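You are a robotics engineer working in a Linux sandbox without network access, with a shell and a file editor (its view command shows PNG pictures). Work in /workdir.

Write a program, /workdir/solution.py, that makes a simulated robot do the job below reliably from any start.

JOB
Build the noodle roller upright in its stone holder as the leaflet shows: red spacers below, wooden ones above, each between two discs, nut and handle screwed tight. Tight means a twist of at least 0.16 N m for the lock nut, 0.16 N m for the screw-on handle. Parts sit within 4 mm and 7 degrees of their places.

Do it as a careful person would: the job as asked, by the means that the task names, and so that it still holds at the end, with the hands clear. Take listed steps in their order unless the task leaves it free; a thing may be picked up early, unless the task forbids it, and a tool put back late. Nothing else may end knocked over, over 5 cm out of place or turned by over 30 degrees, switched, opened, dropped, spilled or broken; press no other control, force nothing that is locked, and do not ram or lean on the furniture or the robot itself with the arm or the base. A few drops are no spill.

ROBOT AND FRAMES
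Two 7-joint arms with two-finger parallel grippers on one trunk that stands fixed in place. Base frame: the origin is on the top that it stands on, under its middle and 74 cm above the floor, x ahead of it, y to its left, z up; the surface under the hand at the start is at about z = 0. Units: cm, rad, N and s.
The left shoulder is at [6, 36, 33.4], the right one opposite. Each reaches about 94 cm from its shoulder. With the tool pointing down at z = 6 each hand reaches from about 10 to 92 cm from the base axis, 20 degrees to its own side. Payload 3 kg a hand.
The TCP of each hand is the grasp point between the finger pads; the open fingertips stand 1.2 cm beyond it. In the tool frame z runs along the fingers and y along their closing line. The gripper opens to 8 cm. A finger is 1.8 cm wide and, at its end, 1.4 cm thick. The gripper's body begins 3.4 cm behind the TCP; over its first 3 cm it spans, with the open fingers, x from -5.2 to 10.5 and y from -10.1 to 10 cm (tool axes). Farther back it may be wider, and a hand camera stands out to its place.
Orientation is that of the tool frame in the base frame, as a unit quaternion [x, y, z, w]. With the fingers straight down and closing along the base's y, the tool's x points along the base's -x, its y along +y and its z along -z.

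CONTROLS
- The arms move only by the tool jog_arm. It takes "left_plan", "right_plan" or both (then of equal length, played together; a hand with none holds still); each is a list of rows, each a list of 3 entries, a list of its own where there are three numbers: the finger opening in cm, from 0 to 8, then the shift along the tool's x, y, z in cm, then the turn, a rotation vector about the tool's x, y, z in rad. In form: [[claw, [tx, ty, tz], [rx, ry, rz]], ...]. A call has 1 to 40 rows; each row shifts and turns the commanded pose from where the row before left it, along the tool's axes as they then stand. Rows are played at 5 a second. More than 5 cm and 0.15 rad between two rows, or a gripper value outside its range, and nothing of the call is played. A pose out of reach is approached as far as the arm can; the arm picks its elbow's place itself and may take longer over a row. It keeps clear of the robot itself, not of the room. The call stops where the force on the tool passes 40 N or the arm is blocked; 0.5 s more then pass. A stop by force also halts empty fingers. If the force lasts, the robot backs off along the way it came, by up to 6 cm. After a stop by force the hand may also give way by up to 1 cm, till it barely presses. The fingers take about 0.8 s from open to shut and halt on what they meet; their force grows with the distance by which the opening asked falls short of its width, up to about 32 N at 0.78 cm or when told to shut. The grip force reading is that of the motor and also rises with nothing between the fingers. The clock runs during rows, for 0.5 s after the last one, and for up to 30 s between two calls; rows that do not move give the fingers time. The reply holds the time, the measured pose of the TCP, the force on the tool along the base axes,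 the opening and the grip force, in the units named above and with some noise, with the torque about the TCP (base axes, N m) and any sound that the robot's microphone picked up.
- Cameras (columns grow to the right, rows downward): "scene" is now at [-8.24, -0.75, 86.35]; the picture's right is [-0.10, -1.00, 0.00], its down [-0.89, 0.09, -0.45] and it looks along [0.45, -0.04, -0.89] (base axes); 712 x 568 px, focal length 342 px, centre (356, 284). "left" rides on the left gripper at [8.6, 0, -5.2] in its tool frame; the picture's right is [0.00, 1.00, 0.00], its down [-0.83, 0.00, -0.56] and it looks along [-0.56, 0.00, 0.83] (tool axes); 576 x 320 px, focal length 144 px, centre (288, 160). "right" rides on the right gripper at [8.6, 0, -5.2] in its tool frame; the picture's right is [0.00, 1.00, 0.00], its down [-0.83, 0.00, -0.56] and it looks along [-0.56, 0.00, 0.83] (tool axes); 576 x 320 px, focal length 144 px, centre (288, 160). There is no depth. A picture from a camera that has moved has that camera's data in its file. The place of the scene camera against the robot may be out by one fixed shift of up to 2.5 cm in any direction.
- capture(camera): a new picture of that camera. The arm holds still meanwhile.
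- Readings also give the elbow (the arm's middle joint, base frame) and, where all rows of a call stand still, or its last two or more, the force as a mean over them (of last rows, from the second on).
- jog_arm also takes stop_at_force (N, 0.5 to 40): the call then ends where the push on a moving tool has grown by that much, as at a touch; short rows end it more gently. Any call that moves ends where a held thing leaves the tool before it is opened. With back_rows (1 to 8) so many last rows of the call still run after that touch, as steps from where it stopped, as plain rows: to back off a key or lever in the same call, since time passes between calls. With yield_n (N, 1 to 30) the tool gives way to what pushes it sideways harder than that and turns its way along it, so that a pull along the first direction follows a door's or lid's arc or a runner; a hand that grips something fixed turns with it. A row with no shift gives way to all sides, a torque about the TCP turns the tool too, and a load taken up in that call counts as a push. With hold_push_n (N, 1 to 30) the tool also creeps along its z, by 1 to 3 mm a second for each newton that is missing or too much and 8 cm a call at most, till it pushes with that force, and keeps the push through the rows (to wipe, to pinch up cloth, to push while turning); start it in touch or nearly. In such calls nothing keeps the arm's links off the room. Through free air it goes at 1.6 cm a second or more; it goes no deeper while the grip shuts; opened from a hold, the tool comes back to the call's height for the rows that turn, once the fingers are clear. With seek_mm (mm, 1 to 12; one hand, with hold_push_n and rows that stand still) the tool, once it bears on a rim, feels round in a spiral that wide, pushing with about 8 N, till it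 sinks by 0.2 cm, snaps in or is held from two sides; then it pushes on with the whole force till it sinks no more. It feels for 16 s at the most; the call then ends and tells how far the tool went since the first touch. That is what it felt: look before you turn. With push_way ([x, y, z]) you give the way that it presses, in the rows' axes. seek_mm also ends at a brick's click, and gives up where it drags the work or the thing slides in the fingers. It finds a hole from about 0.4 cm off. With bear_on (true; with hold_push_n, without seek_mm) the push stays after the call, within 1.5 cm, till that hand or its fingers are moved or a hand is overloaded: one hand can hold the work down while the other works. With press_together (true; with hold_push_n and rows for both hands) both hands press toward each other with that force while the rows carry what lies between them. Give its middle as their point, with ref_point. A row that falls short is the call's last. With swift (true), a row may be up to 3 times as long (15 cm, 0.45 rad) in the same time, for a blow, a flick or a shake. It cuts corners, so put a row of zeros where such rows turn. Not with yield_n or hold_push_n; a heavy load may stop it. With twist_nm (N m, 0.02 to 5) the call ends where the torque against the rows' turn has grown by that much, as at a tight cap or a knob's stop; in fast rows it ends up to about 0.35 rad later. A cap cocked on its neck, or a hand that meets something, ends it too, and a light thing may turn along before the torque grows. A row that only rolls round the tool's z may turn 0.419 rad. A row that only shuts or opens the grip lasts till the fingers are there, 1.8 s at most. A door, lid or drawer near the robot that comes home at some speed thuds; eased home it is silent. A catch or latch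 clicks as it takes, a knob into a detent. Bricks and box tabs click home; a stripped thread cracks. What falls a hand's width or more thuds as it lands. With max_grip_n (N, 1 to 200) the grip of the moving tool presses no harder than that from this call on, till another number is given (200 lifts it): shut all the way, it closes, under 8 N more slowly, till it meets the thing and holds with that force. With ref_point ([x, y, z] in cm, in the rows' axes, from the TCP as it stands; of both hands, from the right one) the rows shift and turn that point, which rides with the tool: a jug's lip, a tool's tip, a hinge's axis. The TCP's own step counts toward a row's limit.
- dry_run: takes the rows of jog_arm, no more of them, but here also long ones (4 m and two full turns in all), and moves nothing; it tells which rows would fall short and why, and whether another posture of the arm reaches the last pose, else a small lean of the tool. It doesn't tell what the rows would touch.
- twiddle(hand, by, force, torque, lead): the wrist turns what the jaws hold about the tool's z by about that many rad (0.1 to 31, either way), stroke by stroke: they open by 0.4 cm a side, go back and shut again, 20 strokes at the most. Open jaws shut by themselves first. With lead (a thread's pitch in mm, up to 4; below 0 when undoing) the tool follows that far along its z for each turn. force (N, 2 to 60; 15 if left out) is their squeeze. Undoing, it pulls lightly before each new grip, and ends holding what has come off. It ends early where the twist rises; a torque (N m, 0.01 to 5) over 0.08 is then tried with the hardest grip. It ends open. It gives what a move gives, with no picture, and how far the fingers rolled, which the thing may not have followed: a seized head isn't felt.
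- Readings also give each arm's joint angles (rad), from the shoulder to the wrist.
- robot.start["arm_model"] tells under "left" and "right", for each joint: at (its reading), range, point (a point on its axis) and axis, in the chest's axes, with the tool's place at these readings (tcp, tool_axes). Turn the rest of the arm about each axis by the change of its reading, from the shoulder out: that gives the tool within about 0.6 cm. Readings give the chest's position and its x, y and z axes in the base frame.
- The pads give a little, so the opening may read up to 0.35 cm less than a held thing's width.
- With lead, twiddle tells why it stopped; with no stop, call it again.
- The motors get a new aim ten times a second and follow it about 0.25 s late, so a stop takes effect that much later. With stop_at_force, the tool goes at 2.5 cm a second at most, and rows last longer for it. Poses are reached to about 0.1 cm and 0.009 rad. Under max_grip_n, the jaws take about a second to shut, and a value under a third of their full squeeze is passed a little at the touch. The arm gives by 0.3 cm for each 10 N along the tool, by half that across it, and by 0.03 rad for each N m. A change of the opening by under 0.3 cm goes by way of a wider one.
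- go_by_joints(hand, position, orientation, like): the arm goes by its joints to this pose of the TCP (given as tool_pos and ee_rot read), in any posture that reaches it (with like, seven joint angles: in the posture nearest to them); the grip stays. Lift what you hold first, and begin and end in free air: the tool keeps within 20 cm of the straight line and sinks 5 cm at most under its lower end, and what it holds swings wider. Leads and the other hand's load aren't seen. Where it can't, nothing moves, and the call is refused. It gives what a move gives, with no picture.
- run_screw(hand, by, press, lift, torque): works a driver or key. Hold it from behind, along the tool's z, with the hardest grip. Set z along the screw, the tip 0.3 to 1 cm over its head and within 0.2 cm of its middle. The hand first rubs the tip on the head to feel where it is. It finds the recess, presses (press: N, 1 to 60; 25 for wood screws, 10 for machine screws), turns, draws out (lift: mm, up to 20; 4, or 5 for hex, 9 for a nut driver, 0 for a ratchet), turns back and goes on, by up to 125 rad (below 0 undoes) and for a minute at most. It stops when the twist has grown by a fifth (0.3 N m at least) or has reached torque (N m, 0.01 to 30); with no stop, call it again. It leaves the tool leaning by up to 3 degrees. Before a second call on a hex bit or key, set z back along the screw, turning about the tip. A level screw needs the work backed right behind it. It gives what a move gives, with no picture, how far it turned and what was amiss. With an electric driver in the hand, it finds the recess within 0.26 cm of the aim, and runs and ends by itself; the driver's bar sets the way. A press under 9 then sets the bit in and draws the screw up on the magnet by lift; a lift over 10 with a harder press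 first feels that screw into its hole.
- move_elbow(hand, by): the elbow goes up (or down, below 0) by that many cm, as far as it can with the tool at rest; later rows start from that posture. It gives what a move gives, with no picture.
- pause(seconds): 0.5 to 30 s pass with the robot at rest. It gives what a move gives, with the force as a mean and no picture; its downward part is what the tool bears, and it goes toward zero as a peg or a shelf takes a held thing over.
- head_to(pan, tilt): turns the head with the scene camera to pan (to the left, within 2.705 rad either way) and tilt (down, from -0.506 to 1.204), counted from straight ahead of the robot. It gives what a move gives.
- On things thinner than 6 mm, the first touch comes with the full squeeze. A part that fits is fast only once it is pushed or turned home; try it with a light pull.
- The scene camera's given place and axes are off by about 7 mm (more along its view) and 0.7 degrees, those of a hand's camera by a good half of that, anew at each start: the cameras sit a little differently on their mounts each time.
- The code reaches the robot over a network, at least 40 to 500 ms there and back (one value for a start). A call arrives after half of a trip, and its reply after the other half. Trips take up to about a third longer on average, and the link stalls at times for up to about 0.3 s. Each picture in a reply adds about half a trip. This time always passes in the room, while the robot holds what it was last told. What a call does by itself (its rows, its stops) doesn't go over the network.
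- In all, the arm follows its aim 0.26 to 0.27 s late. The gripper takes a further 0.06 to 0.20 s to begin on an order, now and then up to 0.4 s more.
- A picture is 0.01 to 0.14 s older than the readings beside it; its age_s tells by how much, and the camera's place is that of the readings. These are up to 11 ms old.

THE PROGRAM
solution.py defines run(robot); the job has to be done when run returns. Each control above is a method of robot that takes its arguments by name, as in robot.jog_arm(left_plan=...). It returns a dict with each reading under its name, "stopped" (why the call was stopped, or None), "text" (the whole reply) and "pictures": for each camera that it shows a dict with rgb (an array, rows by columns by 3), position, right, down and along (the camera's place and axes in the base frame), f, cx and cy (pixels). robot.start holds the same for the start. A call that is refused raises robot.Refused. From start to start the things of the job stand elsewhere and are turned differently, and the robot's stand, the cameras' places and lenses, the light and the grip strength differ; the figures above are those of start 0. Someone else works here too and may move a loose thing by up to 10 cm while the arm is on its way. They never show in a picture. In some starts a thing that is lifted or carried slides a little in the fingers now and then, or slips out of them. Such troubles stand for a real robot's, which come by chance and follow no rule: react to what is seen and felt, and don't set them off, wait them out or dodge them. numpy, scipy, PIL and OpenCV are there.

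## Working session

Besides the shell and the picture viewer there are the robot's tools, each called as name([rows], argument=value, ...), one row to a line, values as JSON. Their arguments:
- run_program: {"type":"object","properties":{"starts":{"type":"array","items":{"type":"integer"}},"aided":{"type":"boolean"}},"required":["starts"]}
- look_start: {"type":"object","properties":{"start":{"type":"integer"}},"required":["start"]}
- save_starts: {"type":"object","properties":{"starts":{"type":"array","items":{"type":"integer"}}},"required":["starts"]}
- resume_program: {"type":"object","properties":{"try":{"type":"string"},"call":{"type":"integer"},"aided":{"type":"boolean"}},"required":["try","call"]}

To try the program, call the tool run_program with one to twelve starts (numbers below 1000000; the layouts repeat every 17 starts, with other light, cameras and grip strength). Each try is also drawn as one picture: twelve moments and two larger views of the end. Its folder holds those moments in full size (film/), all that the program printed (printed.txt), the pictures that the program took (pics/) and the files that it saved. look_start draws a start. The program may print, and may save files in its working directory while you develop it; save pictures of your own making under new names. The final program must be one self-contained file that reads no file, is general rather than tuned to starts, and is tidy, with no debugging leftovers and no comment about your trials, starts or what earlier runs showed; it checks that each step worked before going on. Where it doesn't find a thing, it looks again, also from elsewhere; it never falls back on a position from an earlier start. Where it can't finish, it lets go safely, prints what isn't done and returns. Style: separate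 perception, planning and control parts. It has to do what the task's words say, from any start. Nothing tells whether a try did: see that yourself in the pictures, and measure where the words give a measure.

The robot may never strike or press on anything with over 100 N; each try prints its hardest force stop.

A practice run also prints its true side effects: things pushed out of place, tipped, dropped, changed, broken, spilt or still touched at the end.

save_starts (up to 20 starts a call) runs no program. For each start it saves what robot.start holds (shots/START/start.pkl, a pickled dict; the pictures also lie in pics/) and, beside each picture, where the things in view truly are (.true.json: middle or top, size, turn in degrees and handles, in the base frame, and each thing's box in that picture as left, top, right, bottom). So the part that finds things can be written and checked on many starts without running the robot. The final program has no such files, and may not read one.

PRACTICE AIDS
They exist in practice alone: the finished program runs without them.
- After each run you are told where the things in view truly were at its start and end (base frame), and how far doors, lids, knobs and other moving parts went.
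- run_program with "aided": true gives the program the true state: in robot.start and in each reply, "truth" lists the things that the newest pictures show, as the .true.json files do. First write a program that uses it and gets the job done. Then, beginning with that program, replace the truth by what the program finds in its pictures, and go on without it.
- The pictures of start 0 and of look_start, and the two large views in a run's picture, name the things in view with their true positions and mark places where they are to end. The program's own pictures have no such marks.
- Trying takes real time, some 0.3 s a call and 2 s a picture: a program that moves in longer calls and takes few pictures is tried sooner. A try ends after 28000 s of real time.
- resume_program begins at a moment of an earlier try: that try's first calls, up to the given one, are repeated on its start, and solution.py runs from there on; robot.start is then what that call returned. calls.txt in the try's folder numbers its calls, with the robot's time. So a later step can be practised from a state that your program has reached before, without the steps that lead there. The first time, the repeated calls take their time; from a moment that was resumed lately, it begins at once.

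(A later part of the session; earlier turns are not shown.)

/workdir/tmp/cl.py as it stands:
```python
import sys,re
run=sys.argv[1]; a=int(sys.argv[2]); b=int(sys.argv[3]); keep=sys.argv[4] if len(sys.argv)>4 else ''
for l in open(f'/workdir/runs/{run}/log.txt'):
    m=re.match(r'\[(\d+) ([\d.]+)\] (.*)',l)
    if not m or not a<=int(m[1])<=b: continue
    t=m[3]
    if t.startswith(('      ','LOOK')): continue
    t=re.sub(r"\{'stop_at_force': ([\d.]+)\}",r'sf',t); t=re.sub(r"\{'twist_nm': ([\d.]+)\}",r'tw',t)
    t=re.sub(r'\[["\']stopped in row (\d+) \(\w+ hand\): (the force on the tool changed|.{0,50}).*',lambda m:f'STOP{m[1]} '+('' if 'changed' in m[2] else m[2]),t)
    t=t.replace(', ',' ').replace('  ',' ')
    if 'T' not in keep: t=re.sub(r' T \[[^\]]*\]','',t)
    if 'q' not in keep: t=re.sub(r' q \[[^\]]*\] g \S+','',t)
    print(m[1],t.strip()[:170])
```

```bash
cd /workdir; grep -n "STEP\|PRINT\|FAULT" runs/029_start10/log.txt | tail -5 | cut -c1-160; n=$(grep -n "REFUSED" runs/029_start10/log.txt | wc -l); echo refused $n; python3 tmp/cl.py 029_start10 245 300 q | cut -c1-200 | head -75
```

```text
284:[191 377.3] STEP part 5 of the stack (disc)
318:[217 426.2] STEP part 6 of the stack (red spacer)
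331:[227 441.7] FAULT air
334:[229 445.6] PRINT Setback in part 6 of the stack (red spacer): the red spacer has slipped from the fingers
3312:[3182 2264.5]   l jog 5  [51.52, -10.09, 34.84] F [0.8, 1.2, -0.1] T [0.01, -0.01, -0.01] w 2.58 q [3182 2264.5] PRINT               ~~~~~~~~~~~~~~^
refused 1941
246 l go_  [36.64 9.99 13.36] F [1.1 0.3 -0.5] w 4.82 q [-0.98 1.22 1.56 2.6 -1.4  1.27 -2.52] g 0.1
246 TRAVEL left 0.3s of 40 cost 0.0 q [-0.98 1.22 1.56 2.6 -1.4  1.27 -2.52]
248 l go_  [34.4 8.0 22.02] F [0.5 -0.4 -0.7] w 4.82 q [-1.03 1.24 1.73 2.52 -0.9  1.28 -2.4 ] g 0.1
249 l go_  [37.98 25.08 22.94] F [0.8 -0.4 -1.4] w 4.82 q [-1.26 0.67 1.76 2.41 -0.62 1.63 -2.63] g 0.0
250 l go_  [36.3 33.26 17.09] F [-0.3 0.0 0.2] w 4.82 q [-0.66 0.02 0.91 2.52 -0.27 1.36 -2.3 ] g 0.1
251 l go_  [41.98 36.04 33.0] F [0.5 0.3 -0.8] w 4.82 q [-0.05 -0.59 0.05 2.64 0.03 1.09 -1.95] g 0.1
251 TRAVEL left 0.2s of 9 cost 0.0 q [-0.05 -0.59 0.05 2.64 0.03 1.09 -1.95]
253 r go_  [43.0 -27.12 22.41] F [-0.6 0.4 -0.2] w 6.82 q [ 1.41 -0.85 -1.2  2.67 -0.92 1.09 -2.82] g 0.1
253 TRAVEL right 0.3s of 51 cost 0.6 q [ 1.41 -0.85 -1.2  2.67 -0.92 1.09 -2.82]
255 r go_  [38.39 -29.39 14.54] F [-0.9 0.2 0.0] w 6.82 q [ 0.4 -0.26 -0.24 2.94 -0.14 0.46 1.26] g 0.1
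255 TRAVEL right 0.2s of 50 cost 0.6 q [ 0.4 -0.26 -0.24 2.94 -0.14 0.46 1.26]
257 r go_  [36.55 -31.57 18.05] F [0.5 0.2 0.8] w 6.82 q [ 0.66 -0.54 -0.65 2.97 -0.51 0.69 -0.1 ] g 0.0
257 TRAVEL right 0.3s of 59 cost 0.6 q [ 0.66 -0.54 -0.65 2.97 -0.51 0.69 -0.1 ]
259 r go_  [39.05 -30.34 13.63] F [1.0 0.5 0.4] w 6.82 q [ 0.81 -0.26 -0.74 2.92 -0.41 0.45 -1.72] g 0.1
259 TRAVEL right 0.2s of 59 cost 0.6 q [ 0.81 -0.26 -0.74 2.92 -0.41 0.45 -1.72]
261 r go_  [41.97 -46.05 33.03] F [0.6 1.1 -0.4] w 6.82 q [ 0.51 -0.71 -0.7  2.58 -0.47 1.18 -1.62] g 0.1
261 TRAVEL right 0.1s of 9 cost 0.0 q [ 0.51 -0.71 -0.7  2.58 -0.47 1.18 -1.62]
262 SURVEY True 7.6s pics 2+8 missing {} holder [36.6 -8.46 2.5 ] [-41.4  65.05 -1.92 43.92 26.5 ]
264 l jog 1 [42.0 36.01 32.98] F [-0.1 0.4 0.1] w 4.82 q [-0.05 -0.59 0.05 2.64 0.03 1.09 -1.95] g 0.1
265 l go_  [34.98 22.24 10.99] F [0.1 0.3 0.2] w 4.82 q [ 0.02 0.04 0.79 2.84 1.79 -0.19 -1.47] g 0.1
266 l go_  [29.6 15.74 8.4] F [-0.6 0.0 -0.4] w 4.82 q [ 0.04 0.39 0.83 2.5  2.46 -0.47 -1.42] g 0.0
267 DRY every row is in reach
267 TRAVEL left 0.5s of 222 cost 0.0 q [ 0.04 0.39 0.83 2.5  2.46 -0.47 -1.42]
268 NEAR red spacer [29.56 15.71 0.62] moved [-0.02 -0.04 0. ] true[29.5 15.7 0.6] tilt 0 err[0.06 0.01 0.03]
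269 l jog 2 [29.6 15.74 8.4] F [1.3 -0.7 0.1] w 4.82 q [ 0.04 0.39 0.84 2.5  2.46 -0.46 -1.42] g 0.0
270 l jog 21 sf [29.6 15.69 1.4] F [0.1 -0.4 -0.2] w 4.82 q [ 0.41 0.51 0.5  2.51 2.2 -0.29 -1.1 ] g 0.1
271 l jog 2 [29.6 15.69 1.4] F [-0.1 -0.9 0.0] w 2.63 q [ 0.41 0.51 0.5  2.51 2.2 -0.29 -1.1 ] g 37.2
272 l jog 5 [29.54 15.75 8.41] F [-0.6 -0.4 -0.4] w 2.63 q [ 0.01 0.4  0.88 2.51 2.43 -0.47 -1.38] g 37.3
273 REFUSED go_by_joints left [48.93 -3.22 29.62] it found no way there; nothing moved
274 REFUSED go_by_joints left [46.96 3.99 19.55] it found no way there; nothing moved
275 l jog 11 [47.09 3.9 19.7] F [0.0 0.1 0.0] w 2.63 q [-0.38 0.34 1.19 2.27 2.18 -0.19 -1.54] g 37.6
276 REFUSED go_by_joints left [48.93 -3.22 29.62] it found no way there; nothing moved
277 REFUSED go_by_joints left [51.81 -0.48 27.3 ] it found no way there; nothing moved
278 l jog 6 [51.83 -0.49 27.35] F [-1.1 0.2 -0.3] w 2.63 q [-0.57 0.57 1.45 2.09 2.07 -0.29 -1.78] g 37.3
279 REFUSED go_by_joints left [48.93 -3.22 29.62] it found no way there; nothing moved
280 REFUSED go_by_joints left [53.63 -3.21 30.82] it found no way there; nothing moved
281 l jog 5 [53.66 -3.2 30.71] F [-0.6 0.7 -0.4] w 2.63 q [-0.56 0.66 1.51 2.02 1.95 -0.3 -1.83] g 36.8
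282 REFUSED go_by_joints left [48.93 -3.22 29.62] it found no way there; nothing moved
283 REFUSED go_by_joints left [53.72 -5.22 32.47] it found no way there; nothing moved
284 l jog 5 [53.77 -5.19 32.45] F [-0.3 0.7 0.4] w 2.63 q [-0.53 0.74 1.55 1.97 1.91 -0.36 -1.91] g 37.1
285 REFUSED go_by_joints left [48.93 -3.22 29.62] it found no way there; nothing moved
286 REFUSED go_by_joints left [53.49 -6.8 33.49] it found no way there; nothing moved
287 l jog 5 [53.47 -6.84 33.47] F [-0.5 0.0 0.2] w 2.63 q [-0.5  0.77 1.57 1.95 1.86 -0.36 -1.91] g 37.0
288 REFUSED go_by_joints left [48.93 -3.22 29.62] it found no way there; nothing moved
289 REFUSED go_by_joints left [52.96 -7.96 34.05] it found no way there; nothing moved
290 l jog 5 [52.97 -7.93 34.07] F [0.1 0.7 -0.2] w 2.63 q [-0.48 0.82 1.59 1.94 1.82 -0.4 -1.93] g 37.3
291 REFUSED go_by_joints left [48.93 -3.22 29.62] it found no way there; nothing moved
292 REFUSED go_by_joints left [52.5 -8.84 34.32] it found no way there; nothing moved
293 l jog 5 [52.53 -8.8 34.32] F [0.1 0.4 0.9] w 2.63 q [-0.46 0.82 1.59 1.93 1.81 -0.39 -1.93] g 37.3
294 REFUSED go_by_joints left [48.93 -3.22 29.62] it found no way there; nothing moved
295 REFUSED go_by_joints left [52.16 -9.3 34.45] it found no way there; nothing moved
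296 l jog 5 [52.21 -9.29 34.43] F [0.6 -0.2 0.2] w 2.63 q [-0.45 0.85 1.61 1.93 1.78 -0.42 -1.92] g 37.1
297 REFUSED go_by_joints left [48.93 -3.22 29.62] it found no way there; nothing moved
298 REFUSED go_by_joints left [51.88 -9.77 34.55] it found no way there; nothing moved
299 l jog 5 [51.89 -9.8 34.6] F [0.2 -0.4 1.4] w 2.63 q [-0.44 0.82 1.59 1.92 1.8 -0.4 -1.93] g 36.4
300 REFUSED go_by_joints left [48.93 -3.22 29.62] it found no way there; nothing moved
```

```bash
cd /workdir; grep -h UNDO runs/029_start*/log.txt | sed "s/.*UNDO//; s/[',()]//g" | cut -c1-260; python3 tmp/deep.py 029 ev; grep -h CRESTS runs/029_start*/log.txt | awk '{printf "%s ",$4}'; echo; grep -c thud runs/029_start*/log.txt
```

```text
 [roll -1.0 lock -129.0] [roll -2.0 lock -145.0] [roll -2.0 lock -144.0] [-0.08 -0.1 -0.11 -0.2 -0.22 -0.27 -0.28 -0.25 -0.26 -0.27 -0.22 -0.22 -0.25 -0.17] [roll -1.0 lock -130.0]
 [roll -1.0 lock -144.0 scre -157.0] [roll -2.0 lock -145.0 scre -170.0] [roll -2.0 lock -144.0 scre -170.0] [-0.25 -0.28 -0.27 -0.22 -0.26 -0.23 -0.27 -0.15 -0.18 -0.15 -0.11 -0.11 -0.07 -0.07] [roll -1.0 lock -144.0 scre -147.0]
 [roll -105.0 lock -113.0] [roll -105.0 lock -124.0] [roll -105.0 lock -124.0] [-0.24 -0.24 -0.24 -0.25 -0.32 -0.3 -0.25 -0.27 -0.24 -0.17 -0.19 -0.14 -0.13 -0.11] [roll -104.0 lock -103.0]
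 [roll -114.0 lock -133.0 scre -98.0] [roll -114.0 lock -134.0 scre -113.0] [roll -114.0 lock -133.0 scre -113.0] [-0.27 -0.25 -0.27 -0.22 -0.27 -0.23 -0.2 -0.22 -0.14 -0.2 -0.16 -0.09 -0.04 -0.06] [roll -114.0 lock -133.0 scre -89.0]
 [roll -122.0 lock -9.0] [roll -126.0 lock -23.0] [roll -125.0 lock -23.0] [-0.05 -0.06 -0.16 -0.19 -0.19 -0.29 -0.25 -0.27 -0.27 -0.29 -0.29 -0.26 -0.2 -0.2] [roll -124.0 lock -8.0]
 [roll -125.0 lock -18.0 scre -166.0] [roll -127.0 lock -21.0 scre 175.0] [roll -127.0 lock -20.0 scre 176.0] [-0.2 -0.2 -0.27 -0.28 -0.28 -0.25 -0.27 -0.24 -0.21 -0.18 -0.18 -0.18 -0.17 -0.11] [roll -125.0 lock -18.0 scre -163.0]
 [roll -71.0 lock -45.0] [roll -72.0 lock -64.0] [roll -72.0 lock -63.0] [-0.13 -0.16 -0.21 -0.24 -0.27 -0.3 -0.25 -0.23 -0.22 -0.2 -0.18 -0.19 -0.13 -0.11] [roll -70.0 lock -46.0]
 [roll -71.0 lock -65.0 scre -105.0] [roll -84.0 lock -78.0 scre -134.0] [roll -84.0 lock -78.0 scre -134.0] [-0.29 -0.25 -0.25 -0.28 -0.27 -0.31 -0.24 -0.25 -0.16 -0.2 -0.19 -0.15 -0.15 -0.14] [roll -82.0 lock -76.0 scre -111.0]
 [roll -90.0 lock 48.0] [roll -92.0 lock 39.0] [roll -91.0 lock 39.0] [-0.06 -0.11 -0.13 -0.19 -0.22 -0.25 -0.29 -0.3 -0.26 -0.26 -0.27 -0.23 -0.2 -0.2] [roll -91.0 lock 54.0]
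 [roll -92.0 lock 39.0 scre 15.0] [roll -92.0 lock 38.0 scre 0.0] [roll -92.0 lock 39.0 scre 1.0] [-0.28 -0.28 -0.25 -0.28 -0.27 -0.21 -0.21 -0.24 -0.2 -0.17 -0.14 -0.12 -0.14 -0.05] [roll -91.0 lock 39.0 scre 23.0]
 [roll -95.0 lock -50.0] [roll -96.0 lock -55.0] [roll -95.0 lock -54.0] [-0.08 -0.13 -0.21 -0.24 -0.26 -0.24 -0.27 -0.25 -0.23 -0.16 -0.18 -0.16 -0.16 -0.12] [roll -93.0 lock -37.0]
 [roll -93.0 lock -50.0 scre -84.0] [roll -93.0 lock -51.0 scre -96.0] [roll -93.0 lock -50.0 scre -96.0] [-0.3 -0.27 -0.3 -0.25 -0.25 -0.19 -0.17 -0.14 -0.1 -0.12 -0.08 -0.08 -0.05 -0.03] [roll -92.0 lock -50.0 scre -72.0]
 [roll -97.0 lock -102.0] [roll -98.0 lock -122.0] [roll -98.0 lock -121.0] [-0.08 -0.05 -0.11 -0.2 -0.18 -0.2 -0.18 -0.31 -0.26 -0.21 -0.3 -0.24 -0.27 -0.23] [roll -92.0 lock -106.0]
 [roll -93.0 lock -118.0 scre -30.0] [roll -94.0 lock -120.0 scre -50.0] [roll -94.0 lock -120.0 scre -50.0] [-0.26 -0.24 -0.28 -0.27 -0.32 -0.25 -0.3 -0.25 -0.24 -0.24 -0.2 -0.14 -0.16 -0.18] [roll -92.0 lock -117.0 scre -29.0]
 [roll -105.0 lock -117.0] [roll -106.0 lock -134.0] [roll -106.0 lock -133.0] [-0.18 -0.25 -0.29 -0.3 -0.3 -0.29 -0.23 -0.22 -0.21 -0.23 -0.19 -0.18 -0.16 -0.15] [roll -105.0 lock -113.0]
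 [roll -105.0 lock -130.0 scre 80.0] [roll -106.0 lock -131.0 scre 63.0] [roll -105.0 lock -130.0 scre 64.0] [-0.23 -0.19 -0.22 -0.31 -0.24 -0.29 -0.27 -0.21 -0.21 -0.17 -0.17 -0.12 -0.12 -0.12] [roll -105.0 lock -130.0 scre 86.0]
 [roll -106.0 lock 29.0] [roll -112.0 lock 4.0] [roll -112.0 lock 5.0] [-0.2 -0.27 -0.29 -0.25 -0.26 -0.27 -0.2 -0.23 -0.22 -0.22 -0.16 -0.14 -0.14 -0.11] [roll -111.0 lock 27.0]
 [roll -114.0 lock 3.0 scre 133.0] [roll -117.0 lock 0.0 scre 115.0] [roll -116.0 lock 1.0 scre 115.0] [-0.32 -0.33 -0.29 -0.22 -0.28 -0.28 -0.21 -0.23 -0.17 -0.17 -0.1 -0.16 -0.1 -0.07] [roll -115.0 lock 1.0 scre 138.0]
 [roll 28.0 lock -17.0] [roll 27.0 lock -34.0] [roll 27.0 lock -33.0] [-0.25 -0.29 -0.24 -0.3 -0.21 -0.28 -0.26 -0.22 -0.18 -0.22 -0.17 -0.15 -0.08 -0.12] [roll 27.0 lock -10.0]
 [roll 27.0 lock -34.0 scre -69.0] [roll 25.0 lock -35.0 scre -87.0] [roll 26.0 lock -34.0 scre -86.0] [-0.28 -0.31 -0.21 -0.23 -0.25 -0.23 -0.22 -0.19 -0.19 -0.18 -0.15 -0.1 -0.15 -0.09] [roll 27.0 lock -34.0 scre -63.0]
 [roll -103.0 lock 44.0] [roll -105.0 lock 25.0] [roll -104.0 lock 26.0] [-0.07 -0.17 -0.23 -0.27 -0.27 -0.27 -0.31 -0.28 -0.27 -0.21 -0.17 -0.19 -0.2 -0.18] [roll -104.0 lock 43.0]
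 [roll -104.0 lock 25.0 scre -129.0] [roll -106.0 lock 23.0 scre -147.0] [roll -106.0 lock 24.0 scre -147.0] [-0.25 -0.19 -0.3 -0.32 -0.26 -0.29 -0.24 -0.22 -0.23 -0.17 -0.15 -0.17 -0.12 -0.11] [roll -105.0 lock 25.0 scre -125.0]
029_start100 148 EV  0.04  0.19 -0.00  4.99  5.02  4.94  3.86  8.70  7.10  0.07  0.01 -0.17  0.17 -0.03
029_start102 175 EV  0.00  0.18  0.00  4.97  5.01  4.97  4.20  8.50  6.30 -0.06  0.08  0.11  0.21 -0.08
029_start102 363 EV  0.12  0.29 -0.16  4.99  5.07  4.96  4.25  8.40  6.00  0.09 -0.09  0.10 -0.14 -0.26
029_start108 351 EV  0.02  0.14 -0.00  4.95  4.99  4.95  3.99  9.90  8.00  0.09  0.02 -0.04  0.15 -0.07
029_start110 146 EV  0.02  0.24  0.00  5.01  5.05  4.91  4.22  9.60  5.50  0.04 -0.04 -0.13  0.22 -0.15
029_start9 235 EV -0.01  0.21 -0.00  4.97  5.02  4.94  4.10  9.10  7.90  0.00 -0.04 -0.04  0.09 -0.07
69 events 6
hx hz ax w0 w1 w2 w3 g1 g2 ox oy dx dy dz
[ 0.03  0.21 -0.03  4.98  5.03  4.94  4.1   9.03  6.8   0.04 -0.01 -0.03
  0.12 -0.11] 
  sd [0.04 0.05 0.06 0.02 0.03 0.02 0.14 0.56 0.94 0.05 0.05 0.11 0.12 0.08]
[-0.    0.19  0.    5.03  5.08  5.06  5.06  9.58  8.7  -0.01 -0.   -0.08
  0.15 -0.11] 
  sd [0.04 0.06 0.07 0.04 0.04 0.05 0.05 0.74 1.   0.09 0.08 0.11 0.13 0.1 ]
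5.12 5.05 5.06 5.08 5.02 5.07 5.1 5.09 5.03 5.07 5.07 5.05 5.06 5.03 5.03 5.03 5.05 5.04 5.05 5.07 
runs/029_start10/log.txt:1
runs/029_start100/log.txt:1
runs/029_start102/log.txt:1
runs/029_start103/log.txt:0
runs/029_start108/log.txt:0
runs/029_start109/log.txt:0
runs/029_start110/log.txt:1
runs/029_start13/log.txt:1
runs/029_start2/log.txt:1
runs/029_start7/log.txt:0
runs/029_start8/log.txt:2
runs/029_start9/log.txt:3
```

```bash
cd /workdir; wc src/*.py; cat tmp/build.sh; cat tmp/faults.py; grep -n "def hop" -A60 src/d_act.py
```

```text
   232   1180   9288 src/a_head.py
   593   3867  31680 src/b_see.py
   541   4006  29959 src/c_plan.py
   181    834   8019 src/d_act.py
   521   2843  25774 src/e_job.py
    90    302   5372 src/kin0.py
    91    345   5900 src/x_exp.py
    65    212   3756 src/x_more.py
   137    564   9230 src/z_dev.py
  2451  14153 128978 total
#!/bin/bash
# build.sh dev [stop-after] | final
cd /workdir; cat src/a_head.py src/b_see.py src/c_plan.py src/d_act.py src/e_job.py > solution.py
if [ "$1" = dev ]; then cat src/z_dev.py >> solution.py; echo "STOP_AFTER='$2'; RESUME='${3:+/workdir/runs/$3}'" >> solution.py; fi
python3 -c "import solution" && wc -l solution.py; rm -rf __pycache__
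FAULTS={7:{(DISC,3):'table',(WOOD,1):'tilt',(WOOD,0):'aside',(HANDLE,1):'tilt'},
 2:{(WOOD,3):'tilt',(DISC,7):'lift',(NUT,1):'flip',(RED,1):'air'},
 13:{(DISC,4):'lift',(WOOD,1):'table',(NUT,1):'tip'},
 9:{(DISC,2):'air',(WOOD,1):'air'},
 8:{(SPINDLE,1):'air',(WOOD,2):'air'},
 10:{(DISC,5):'air',(RED,3):'air'}}
def yaws(arm):
    t=arm.rig.robot.capture(camera=arm.side).get('truth',[])
    return [(x['name'][:4],x['yaw']) for x in t if x['name'] in('lock nut','screw-on handle','roller spindle') and x['centre'][2]>12]
_tighten=Job.tighten
def tighten(s,arm):
    y0=yaws(arm); r=_tighten(s,arm); key=('undo',len(s.layout.mounted))
    if r and not COUNT[key]:
        COUNT[key]+=1; y1=yaws(arm); arm.grip(4.0,2); y2=yaws(arm); arm.grip(0.0); T=[]
        for k in range(14):
            arm.roll(-0.03,rate=0.015,still=3); T.append(float(arm.read('wrist_torque')[2]))
        log('UNDO',y0,y1,y2,T,yaws(arm)); return False
    return r
Job.tighten=tighten
wrap(Job,'grip_crests',lambda r,dt,J,arm,*a: log('CRESTS',arm.width))
144:    def hop(self, posture, pose):
145-        """Goes along a planned joint line; tells whether it got there. Close to things, where
146-        go_by_joints refuses, it goes in halves and jogs along the short pieces."""
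147-        try:
148-            stopped = self.rig.call("go_by_joints", hand=self.side, position=pose.p.tolist(), like=posture.tolist(),
149-                                    orientation=Rotation.from_matrix(pose.R).as_quat().tolist())
150-        except self.rig.robot.Refused:
151-            line = np.linspace(self.joints, posture, 5)
152-            if np.abs(posture - line[0]).max() > 0.8:
153-                return self.hop(line[2], self.kin.pose(line[2])) and self.hop(posture, pose)
154-            return not self.follow([self.kin.pose(q) for q in line[1:-1]] + [pose])
155-        self.aim = pose
156-        if self.cut_short(stopped):
157-            raise Setback(f"the {self.side} arm was stopped on its way")
158-        return True
159-
160-    def planner(self, room):
161-        return Planner(self.kin, room, self.hand(), self.other.balls(self.other.hand()), self.random)
162-
163-    def travel(self, moves, room, wrist=None):
164-        """Goes to the entry of the best move that can be reached, and returns that move; else None."""
165-        planner = self.planner(room)
166-        for move, posture in planner.ranked(moves, self.joints, wrist):
167-            if self.pose.apart(move.entry) > 0.3 or np.abs(posture - self.joints).max() > 0.5:
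168-                path = planner.path(self.joints, posture, 5.0) or planner.path(self.joints, posture, 2.5)
169-                if not path or not all(self.hop(q, move.entry if q is path[-1] else self.kin.pose(q)) for q in path):
170-                    continue
171-            if not move.way or self.can_follow(move.way):
172-                return move
173-        return None
174-
175-    def reach(self, moves, room, purpose, wrist=None):
176-        move = self.travel(moves, room, wrist)
177-        if move is None:
178-            raise Setback(f"the {self.side} arm finds no way to {purpose}")
179-        return move
180-
181-
```

```bash
cd /workdir; cat src/a_head.py src/d_act.py
```

```text
"""Builds the noodle roller in its stone holder.

The order is the leaflet's: spindle, three times a disc and a red spacer, three times a disc
and a wooden spacer, the last disc, the lock nut, the handle.  Lengths are in cm, angles in rad.
The file has five parts: geometry, perception, planning, control and the job itself.
"""
from collections import Counter
from dataclasses import dataclass, field, replace

import cv2
import numpy as np
from scipy import ndimage
from scipy.optimize import least_squares
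from scipy.spatial.transform import Rotation

# ======================================================================================
# Geometry and the parts' measures
# ======================================================================================

EX, EY, UP = np.eye(3)
SIDES = ("left", "right")


def unit(v):
    v = np.asarray(v, float)
    return v / np.linalg.norm(v, axis=-1, keepdims=True)


def turn(vector):
    """Rotation matrix of a rotation vector."""
    return Rotation.from_rotvec(vector).as_matrix()


def turn_vector(matrix):
    return Rotation.from_matrix(matrix).as_rotvec()


def heading(angle):
    return np.array([np.cos(angle), np.sin(angle), 0.0])


def pointing_down(yaw, lean=0.0, roll=0.0):
    """Tool axes with the camera looking toward `yaw`; `lean` swings the fingertips that way."""
    return turn(UP * yaw) @ turn(EX * roll) @ turn(-EY * lean) @ np.diag([-1.0, 1.0, -1.0])


def pointing_sideways(bearing, dip):
    """Tool axes with the camera on top and the fingers toward `bearing`, `dip` below level."""
    forward = heading(bearing) * np.cos(dip) - UP * np.sin(dip)
    top = heading(bearing) * np.sin(dip) + UP * np.cos(dip)
    return np.array([top, np.cross(forward, top), forward]).T


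def turn_onto(start, end):
    """The smallest rotation that takes one direction to another."""
    normal = np.cross(start, end)
    return turn(normal * np.arctan2(np.linalg.norm(normal), start @ end) / max(np.linalg.norm(normal), 1e-9))


def square_to(axis):
    """Two unit vectors square to `axis` and to each other."""
    first = unit(np.cross(EY if abs(axis[1]) < 0.9 else EX, axis))
    return first, np.cross(axis, first)


@dataclass
class Pose:
    p: np.ndarray
    R: np.ndarray

    def to_base(self, point):
        return np.asarray(point) @ self.R.T + self.p

    def to_tool(self, point):
        return (np.asarray(point) - self.p) @ self.R

    def moved(self, shift):
        return Pose(self.p + shift, self.R)

    def turned(self, vector, about):
        rotation = turn(vector)
        return Pose(about + rotation @ (self.p - about), rotation @ self.R)

    def inverse(self):
        return Pose(-self.p @ self.R, self.R.T)

    def apart(self, other):
        """How far two poses differ, a turn counting as its arc at 5 cm."""
        return np.linalg.norm(self.p - other.p) + 5 * np.linalg.norm(turn_vector(self.R.T @ other.R))


@dataclass(frozen=True)
class Kind:
    """A round part: `rings` (height from its middle, radius) span the piece of it that has
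    the `colour`; `face` lists the radii of the edges on an end face."""
    name: str
    colour: str
    radius: float
    length: float
    rings: tuple
    face: tuple = ()


def drum(name, colour, radius, length, face=()):
    return Kind(name, colour, radius, length, ((-length / 2, radius), (length / 2, radius)), face)


DISC = Kind("disc", "gold", 2.6, 0.6, ((0.0, 2.6),))
RED = drum("red spacer", "red", 1.4, 1.25, (0.62, 1.4))
WOOD = drum("wooden spacer", "wood", 1.4, 2.5, (0.62, 1.4))
NUT = drum("lock nut", "steel", 1.42, 1.1, (0.52, 1.38))
HANDLE = Kind("handle", "green", 1.3, 8.0, ((-2.6, 1.25), (3.5, 1.3), (4.0, 1.0)))
HOLDER = drum("holder", "stone", 5.6, 5.0, (1.55, 5.6))
GRIP = Kind("spindle's grip", "green", 1.3, 6.8, ((-3.4, 1.0), (-2.9, 1.3), (3.4, 1.25)))
THREAD = Kind("spindle's thread", "steel", 0.5, 3.0, ((-1.6, 0.5), (1.3, 0.5), (1.5, 0.38)), (0.38,))
SPINDLE = drum("spindle", "steel", 0.5, 26.4)
PEG = drum("peg", "wood", 1.0, 2.4)
FERRULE_AT = -3.3                                     # the middle of the handle's steel end
GRIP_AT = -9.75                                       # from the spindle's middle toward its tip
SPINDLE_SLOPE = -0.045                                # lying on its grip and its tip
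LEAFLET_WIDTH, LEAFLET_DEPTH, LEAFLET_HEIGHT = 42.0, 19.3, 26.5
LEAFLET_LEAN = 13.8                                   # its top edge is this far behind its foot
PEG_HEIGHT = 2.2                                      # of a disc's middle on its peg
CREST_ANGLE = np.pi / 6                               # a disc's width varies with this period round its rim
BOARD_HEIGHT, BOARD_MARGIN = 1.0, 3.2                 # the board reaches this far beyond the outer pegs
STACK = [DISC, RED] * 3 + [DISC, WOOD] * 3 + [DISC]   # from the bottom up
BORE_FLOOR, COLLAR_TOP = 1.0, 9.0                     # heights with the spindle in its holder
TIP_HEIGHT = BORE_FLOOR + SPINDLE.length
SEATS = {NUT: 25.3, HANDLE: 29.9}                     # of their middles when screwed home
TRAVEL = 0.9                                          # from where the thread takes to the seat
PITCH = 0.15


@dataclass(eq=False)
class Thing:
    """A part with the place of its middle and its axis."""
    kind: Kind
    centre: np.ndarray
    axis: np.ndarray = field(default_factory=UP.copy)

    def ring(self, height, radius, count=48):
        first, second = square_to(self.axis)
        angles = np.linspace(0, 2 * np.pi, count, endpoint=False)[:, None]
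        return self.centre + height * self.axis + radius * (np.cos(angles) * first + np.sin(angles) * second)

    def at(self, centre):
        return Thing(self.kind, np.asarray(centre, float), self.axis)

    def piece(self, kind, offset):
        return Thing(kind, self.centre + offset * self.axis, self.axis)

    def carried(self, pose):
        return Thing(self.kind, pose.to_base(self.centre), pose.R @ self.axis)

    @property
    def foot(self):
        return self.centre - self.kind.length / 2 * self.axis

    @property
    def upright(self):
        return abs(self.axis[2]) > 0.7

    @property
    def level(self):
        return self.axis[2] > 0.998

    def rods(self):
        """Rounded rods (end, end, radius) that stand in for the thing."""
        if self.kind is SPINDLE:
            return self.piece(GRIP, GRIP_AT).rods() + [(self.foot, 2 * self.centre - self.foot, SPINDLE.radius)]
        half = max(self.kind.length / 2 - 0.6 * self.kind.radius, 0.01) * self.axis
        return [(self.centre - half, self.centre + half, self.kind.radius)]


def on_peg(thing):
    return thing.kind is DISC and thing.level and thing.centre[2] > PEG_HEIGHT - 0.2


def rod_distance(points, rods):
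    """Distance from points to the nearest of some rods."""
    gap = np.full(points.shape[:-1], np.inf)
    for start, end, radius in rods:
        line, offset = np.subtract(end, start), points - start
        along = np.clip(offset @ line / (line @ line), 0, 1)
        gap = np.minimum(gap, np.linalg.norm(offset - along[..., None] * line, axis=-1) - radius)
    return gap


def drum_distance(points, centre, radius, top):
    """Distance from points to an upright drum on the table."""
    out, over = np.hypot(points[..., 0] - centre[0], points[..., 1] - centre[1]) - radius, points[..., 2] - top
    return np.hypot(out.clip(0), over.clip(0)) + np.maximum(out, over).clip(None, 0)


def post_distance(points):
    """Distance to the post that carries the head: to its bracket, its foot or its pole."""
    bracket = np.linalg.norm((np.abs(points - (-3, 0, 6)) - (9.1, 2.8, 6)).clip(0), axis=-1)
    pole = rod_distance(points, [((-1, 0, 10), (-16, 0, 90), 3.2)])
    return np.min([bracket, drum_distance(points, (0, 0), 5.5, 3.0), pole], 0)


def trunk_distance(points, berth=0.0):
    """Distance to the post or to an arm's foot, which gets a `berth`."""
    feet = [drum_distance(points, (3.0, y), 10.0, 16.0) - berth for y in (-36.0, 36.0)]
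    return np.min(feet + [post_distance(points) - 0.5], 0)


def leaflet_wedge(foot, yaw):
    """The leaflet on its stand as planes (normals, offsets), from the middle of its foot."""
    back, along = heading(yaw), heading(yaw + np.pi / 2)
    slopes = [unit(LEAFLET_LEAN * UP - LEAFLET_HEIGHT * back),
              unit((LEAFLET_DEPTH - LEAFLET_LEAN - 1) * UP + LEAFLET_HEIGHT * back)]
    normals = np.array(slopes + [along, -along, UP])
    corners = foot + np.array([0 * UP, LEAFLET_DEPTH * back, LEAFLET_WIDTH / 2 * along,
                               -LEAFLET_WIDTH / 2 * along, LEAFLET_HEIGHT * UP])
    return normals, (normals * corners).sum(1)


def board_wedge(pegs):
    """The board that carries the pegs as planes (normals, offsets)."""
    places = np.array([peg.centre for peg in pegs])
    yaw = np.radians(cv2.minAreaRect(np.float32(places[:, :2]))[2])
    normals = np.array([heading(yaw + angle) for angle in np.arange(4) * np.pi / 2])
    return np.vstack([normals, UP]), np.r_[(places @ normals.T).max(0) + BOARD_MARGIN, BOARD_HEIGHT]


def column(centre, radius, top):
    """An upright column as planes (normals, offsets)."""
    normals = np.array([heading(angle) for angle in np.arange(12) * np.pi / 6] + [UP])
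    return normals, np.r_[normals[:12] @ centre + radius, top]


# ======================================================================================
# Control
# ======================================================================================

STILL, MOST_ROWS = [0.0, 0.0, 0.0], 40
LIGHT_GRIP, FULL_GRIP = 8.0, 200.0
CREEP = 1.2                 # the last stretch of a move that feels for a touch
SHUT = 0.45                 # fingers closer than this hold nothing


class Setback(Exception):
    """A step has gone wrong and may be tried again."""


class Rig:
    """The robot, its latest readings and its two arms."""

    def __init__(self, robot):
        self.robot, self.readings = robot, robot.start
        self.left, self.right = self.arms = [Arm(self, side) for side in SIDES]

    def call(self, control, **arguments):
        self.readings = getattr(self.robot, control)(**arguments)
        return self.readings["stopped"]

    def look(self, camera, mount):
        shot = self.robot.capture(camera=camera)["pictures"][camera]
        balls = [arm.balls(hand_balls(arm.width)) for arm in self.arms]
        return Picture(shot, mount, [np.concatenate(part) for part in zip(*balls)])


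class Arm:
    """One arm. `aim` is the pose last commanded; `held` is the thing in its fingers, in tool axes."""

    def __init__(self, rig, side):
        self.rig, self.side, self.kin = rig, side, Kinematics(rig.robot.start, side)
        self.aim, self.claw, self.held, self.mount = self.pose, 8.0, None, np.zeros(6)
        self.random = np.random.default_rng(0)

    def read(self, name):
        return np.array(self.rig.readings[f"{self.side}_{name}"], float)

    @property
    def pose(self):
        return Pose(self.read("tool_pos"), Rotation.from_quat(self.read("ee_rot")).as_matrix())

    @property
    def joints(self):
        return self.read("joint angles")

    @property
    def width(self):
        return float(self.read("grip_width"))

    @property
    def other(self):
        return self.rig.right if self is self.rig.left else self.rig.left

    def hand(self):
        return hand_balls(self.width, load_of(self.held) if self.held else NO_LOAD)

    def balls(self, hand):
        centres, radii = self.kin.balls(self.joints[None], hand)
        return centres[0], radii

    def look(self):
        return self.rig.look(self.side, self.mount)

    def jog(self, rows, **options):
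        """Plays rows; tells whether the call was stopped or fell short."""
        stopped = self.rig.call("jog_arm", **{f"{self.side}_plan": rows}, **options)
        for _, shift, spin in rows:
            self.aim = Pose(self.aim.to_base(shift), self.aim.R @ turn(spin))
        return self.cut_short(stopped)

    def cut_short(self, stopped):
        """Takes stock after a move; tells whether it ended before its aim."""
        short = bool(stopped) or self.pose.apart(self.aim) > 0.9
        if short:
            self.aim = self.pose
        if self.held and self.width < SHUT:
            kind, self.held = self.held.kind, None
            raise Setback(f"the {kind.name} has slipped from the fingers")
        return short

    def check_width(self, kind):
        if abs(self.width - 2 * kind.radius + 0.12) > 0.3 + 0.12 * kind.radius:
            raise Setback(f"the fingers do not hold the {kind.name} by its width")

    def rows_through(self, poses, step, rate):
        """Rows from the aim through the poses, none longer than `step` (one for all poses, or one for each)
        or turning more than `rate`."""
        rows = []
        for start, goal, longest in zip([self.aim, *poses], poses, np.broadcast_to(step, len(poses))):
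            shift, spin = goal.p - start.p, turn_vector(start.R.T @ goal.R)
            count = int(max(1, np.ceil(np.linalg.norm(shift) / longest), np.ceil(np.linalg.norm(spin) / rate)))
            rows += [[self.claw, (shift @ start.R @ turn(spin * k / count) / count).tolist(), (spin / count).tolist()]
                     for k in range(count)]
        return rows

    def follow(self, poses, step=3.0, rate=0.14, **options):
        """Jogs through the poses; tells whether it was stopped."""
        rows = self.rows_through(poses, step, rate) + [[self.claw, STILL, STILL]]
        return any(self.jog(rows[k:k + MOST_ROWS], **options) for k in range(0, len(rows), MOST_ROWS))

    def can_follow(self, poses):
        reply = self.rig.robot.dry_run(**{f"{self.side}_plan": self.rows_through(poses, 50.0, 1.0)})
        return "fall short" not in reply["text"]

    def line(self, goal, step=3.0, **options):
        return self.follow([goal], step, **options)

    def shift(self, vector, step=3.0, **options):
        return self.line(self.aim.moved(vector), step, **options)

    def feel(self, vector, force=5.0):
        """Goes slowly, creeping at the end, and stops at a touch; tells whether there was one."""
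        shares = (1 - CREEP / max(np.linalg.norm(vector), CREEP), 1)
        return self.follow([self.aim.moved(share * vector) for share in shares], (0.45, 0.2), stop_at_force=force)

    def settle(self, point, target, tolerance=0.06):
        """Nudges the tool until a point of it, in tool axes, is at the target."""
        for _ in range(3):
            error = target - self.pose.to_base(point)
            if np.linalg.norm(error) < tolerance:
                return
            if self.shift(error):
                raise Setback("the hand was stopped")

    def grip(self, opening, rows=2, force=FULL_GRIP):
        self.claw = opening
        self.jog([[opening, STILL, STILL]] * rows, max_grip_n=force)

    def release(self, opening):
        self.held = None
        self.grip(opening, 3)

    def roll(self, angle, advance=0.0, rate=0.3, still=0, **options):
        """Turns about the tool's z while going along it; tells whether the call was cut short."""
        count = int(np.ceil(abs(angle) / rate))
        rows = [[self.claw, [0.0, 0.0, advance / count], [0.0, 0.0, angle / count]]] * count
        return self.jog(rows + [[self.claw, STILL, STILL]] * still, **options)

    def hop(self, posture, pose):
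        """Goes along a planned joint line; tells whether it got there. Close to things, where
        go_by_joints refuses, it goes in halves and jogs along the short pieces."""
        try:
            stopped = self.rig.call("go_by_joints", hand=self.side, position=pose.p.tolist(), like=posture.tolist(),
                                    orientation=Rotation.from_matrix(pose.R).as_quat().tolist())
        except self.rig.robot.Refused:
            line = np.linspace(self.joints, posture, 5)
            if np.abs(posture - line[0]).max() > 0.8:
                return self.hop(line[2], self.kin.pose(line[2])) and self.hop(posture, pose)
            return not self.follow([self.kin.pose(q) for q in line[1:-1]] + [pose])
        self.aim = pose
        if self.cut_short(stopped):
            raise Setback(f"the {self.side} arm was stopped on its way")
        return True

    def planner(self, room):
        return Planner(self.kin, room, self.hand(), self.other.balls(self.other.hand()), self.random)

    def travel(self, moves, room, wrist=None):
        """Goes to the entry of the best move that can be reached, and returns that move; else None."""
        planner = self.planner(room)
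        for move, posture in planner.ranked(moves, self.joints, wrist):
            if self.pose.apart(move.entry) > 0.3 or np.abs(posture - self.joints).max() > 0.5:
                path = planner.path(self.joints, posture, 5.0) or planner.path(self.joints, posture, 2.5)
                if not path or not all(self.hop(q, move.entry if q is path[-1] else self.kin.pose(q)) for q in path):
                    continue
            if not move.way or self.can_follow(move.way):
                return move
        return None

    def reach(self, moves, room, purpose, wrist=None):
        move = self.travel(moves, room, wrist)
        if move is None:
            raise Setback(f"the {self.side} arm finds no way to {purpose}")
        return move
```

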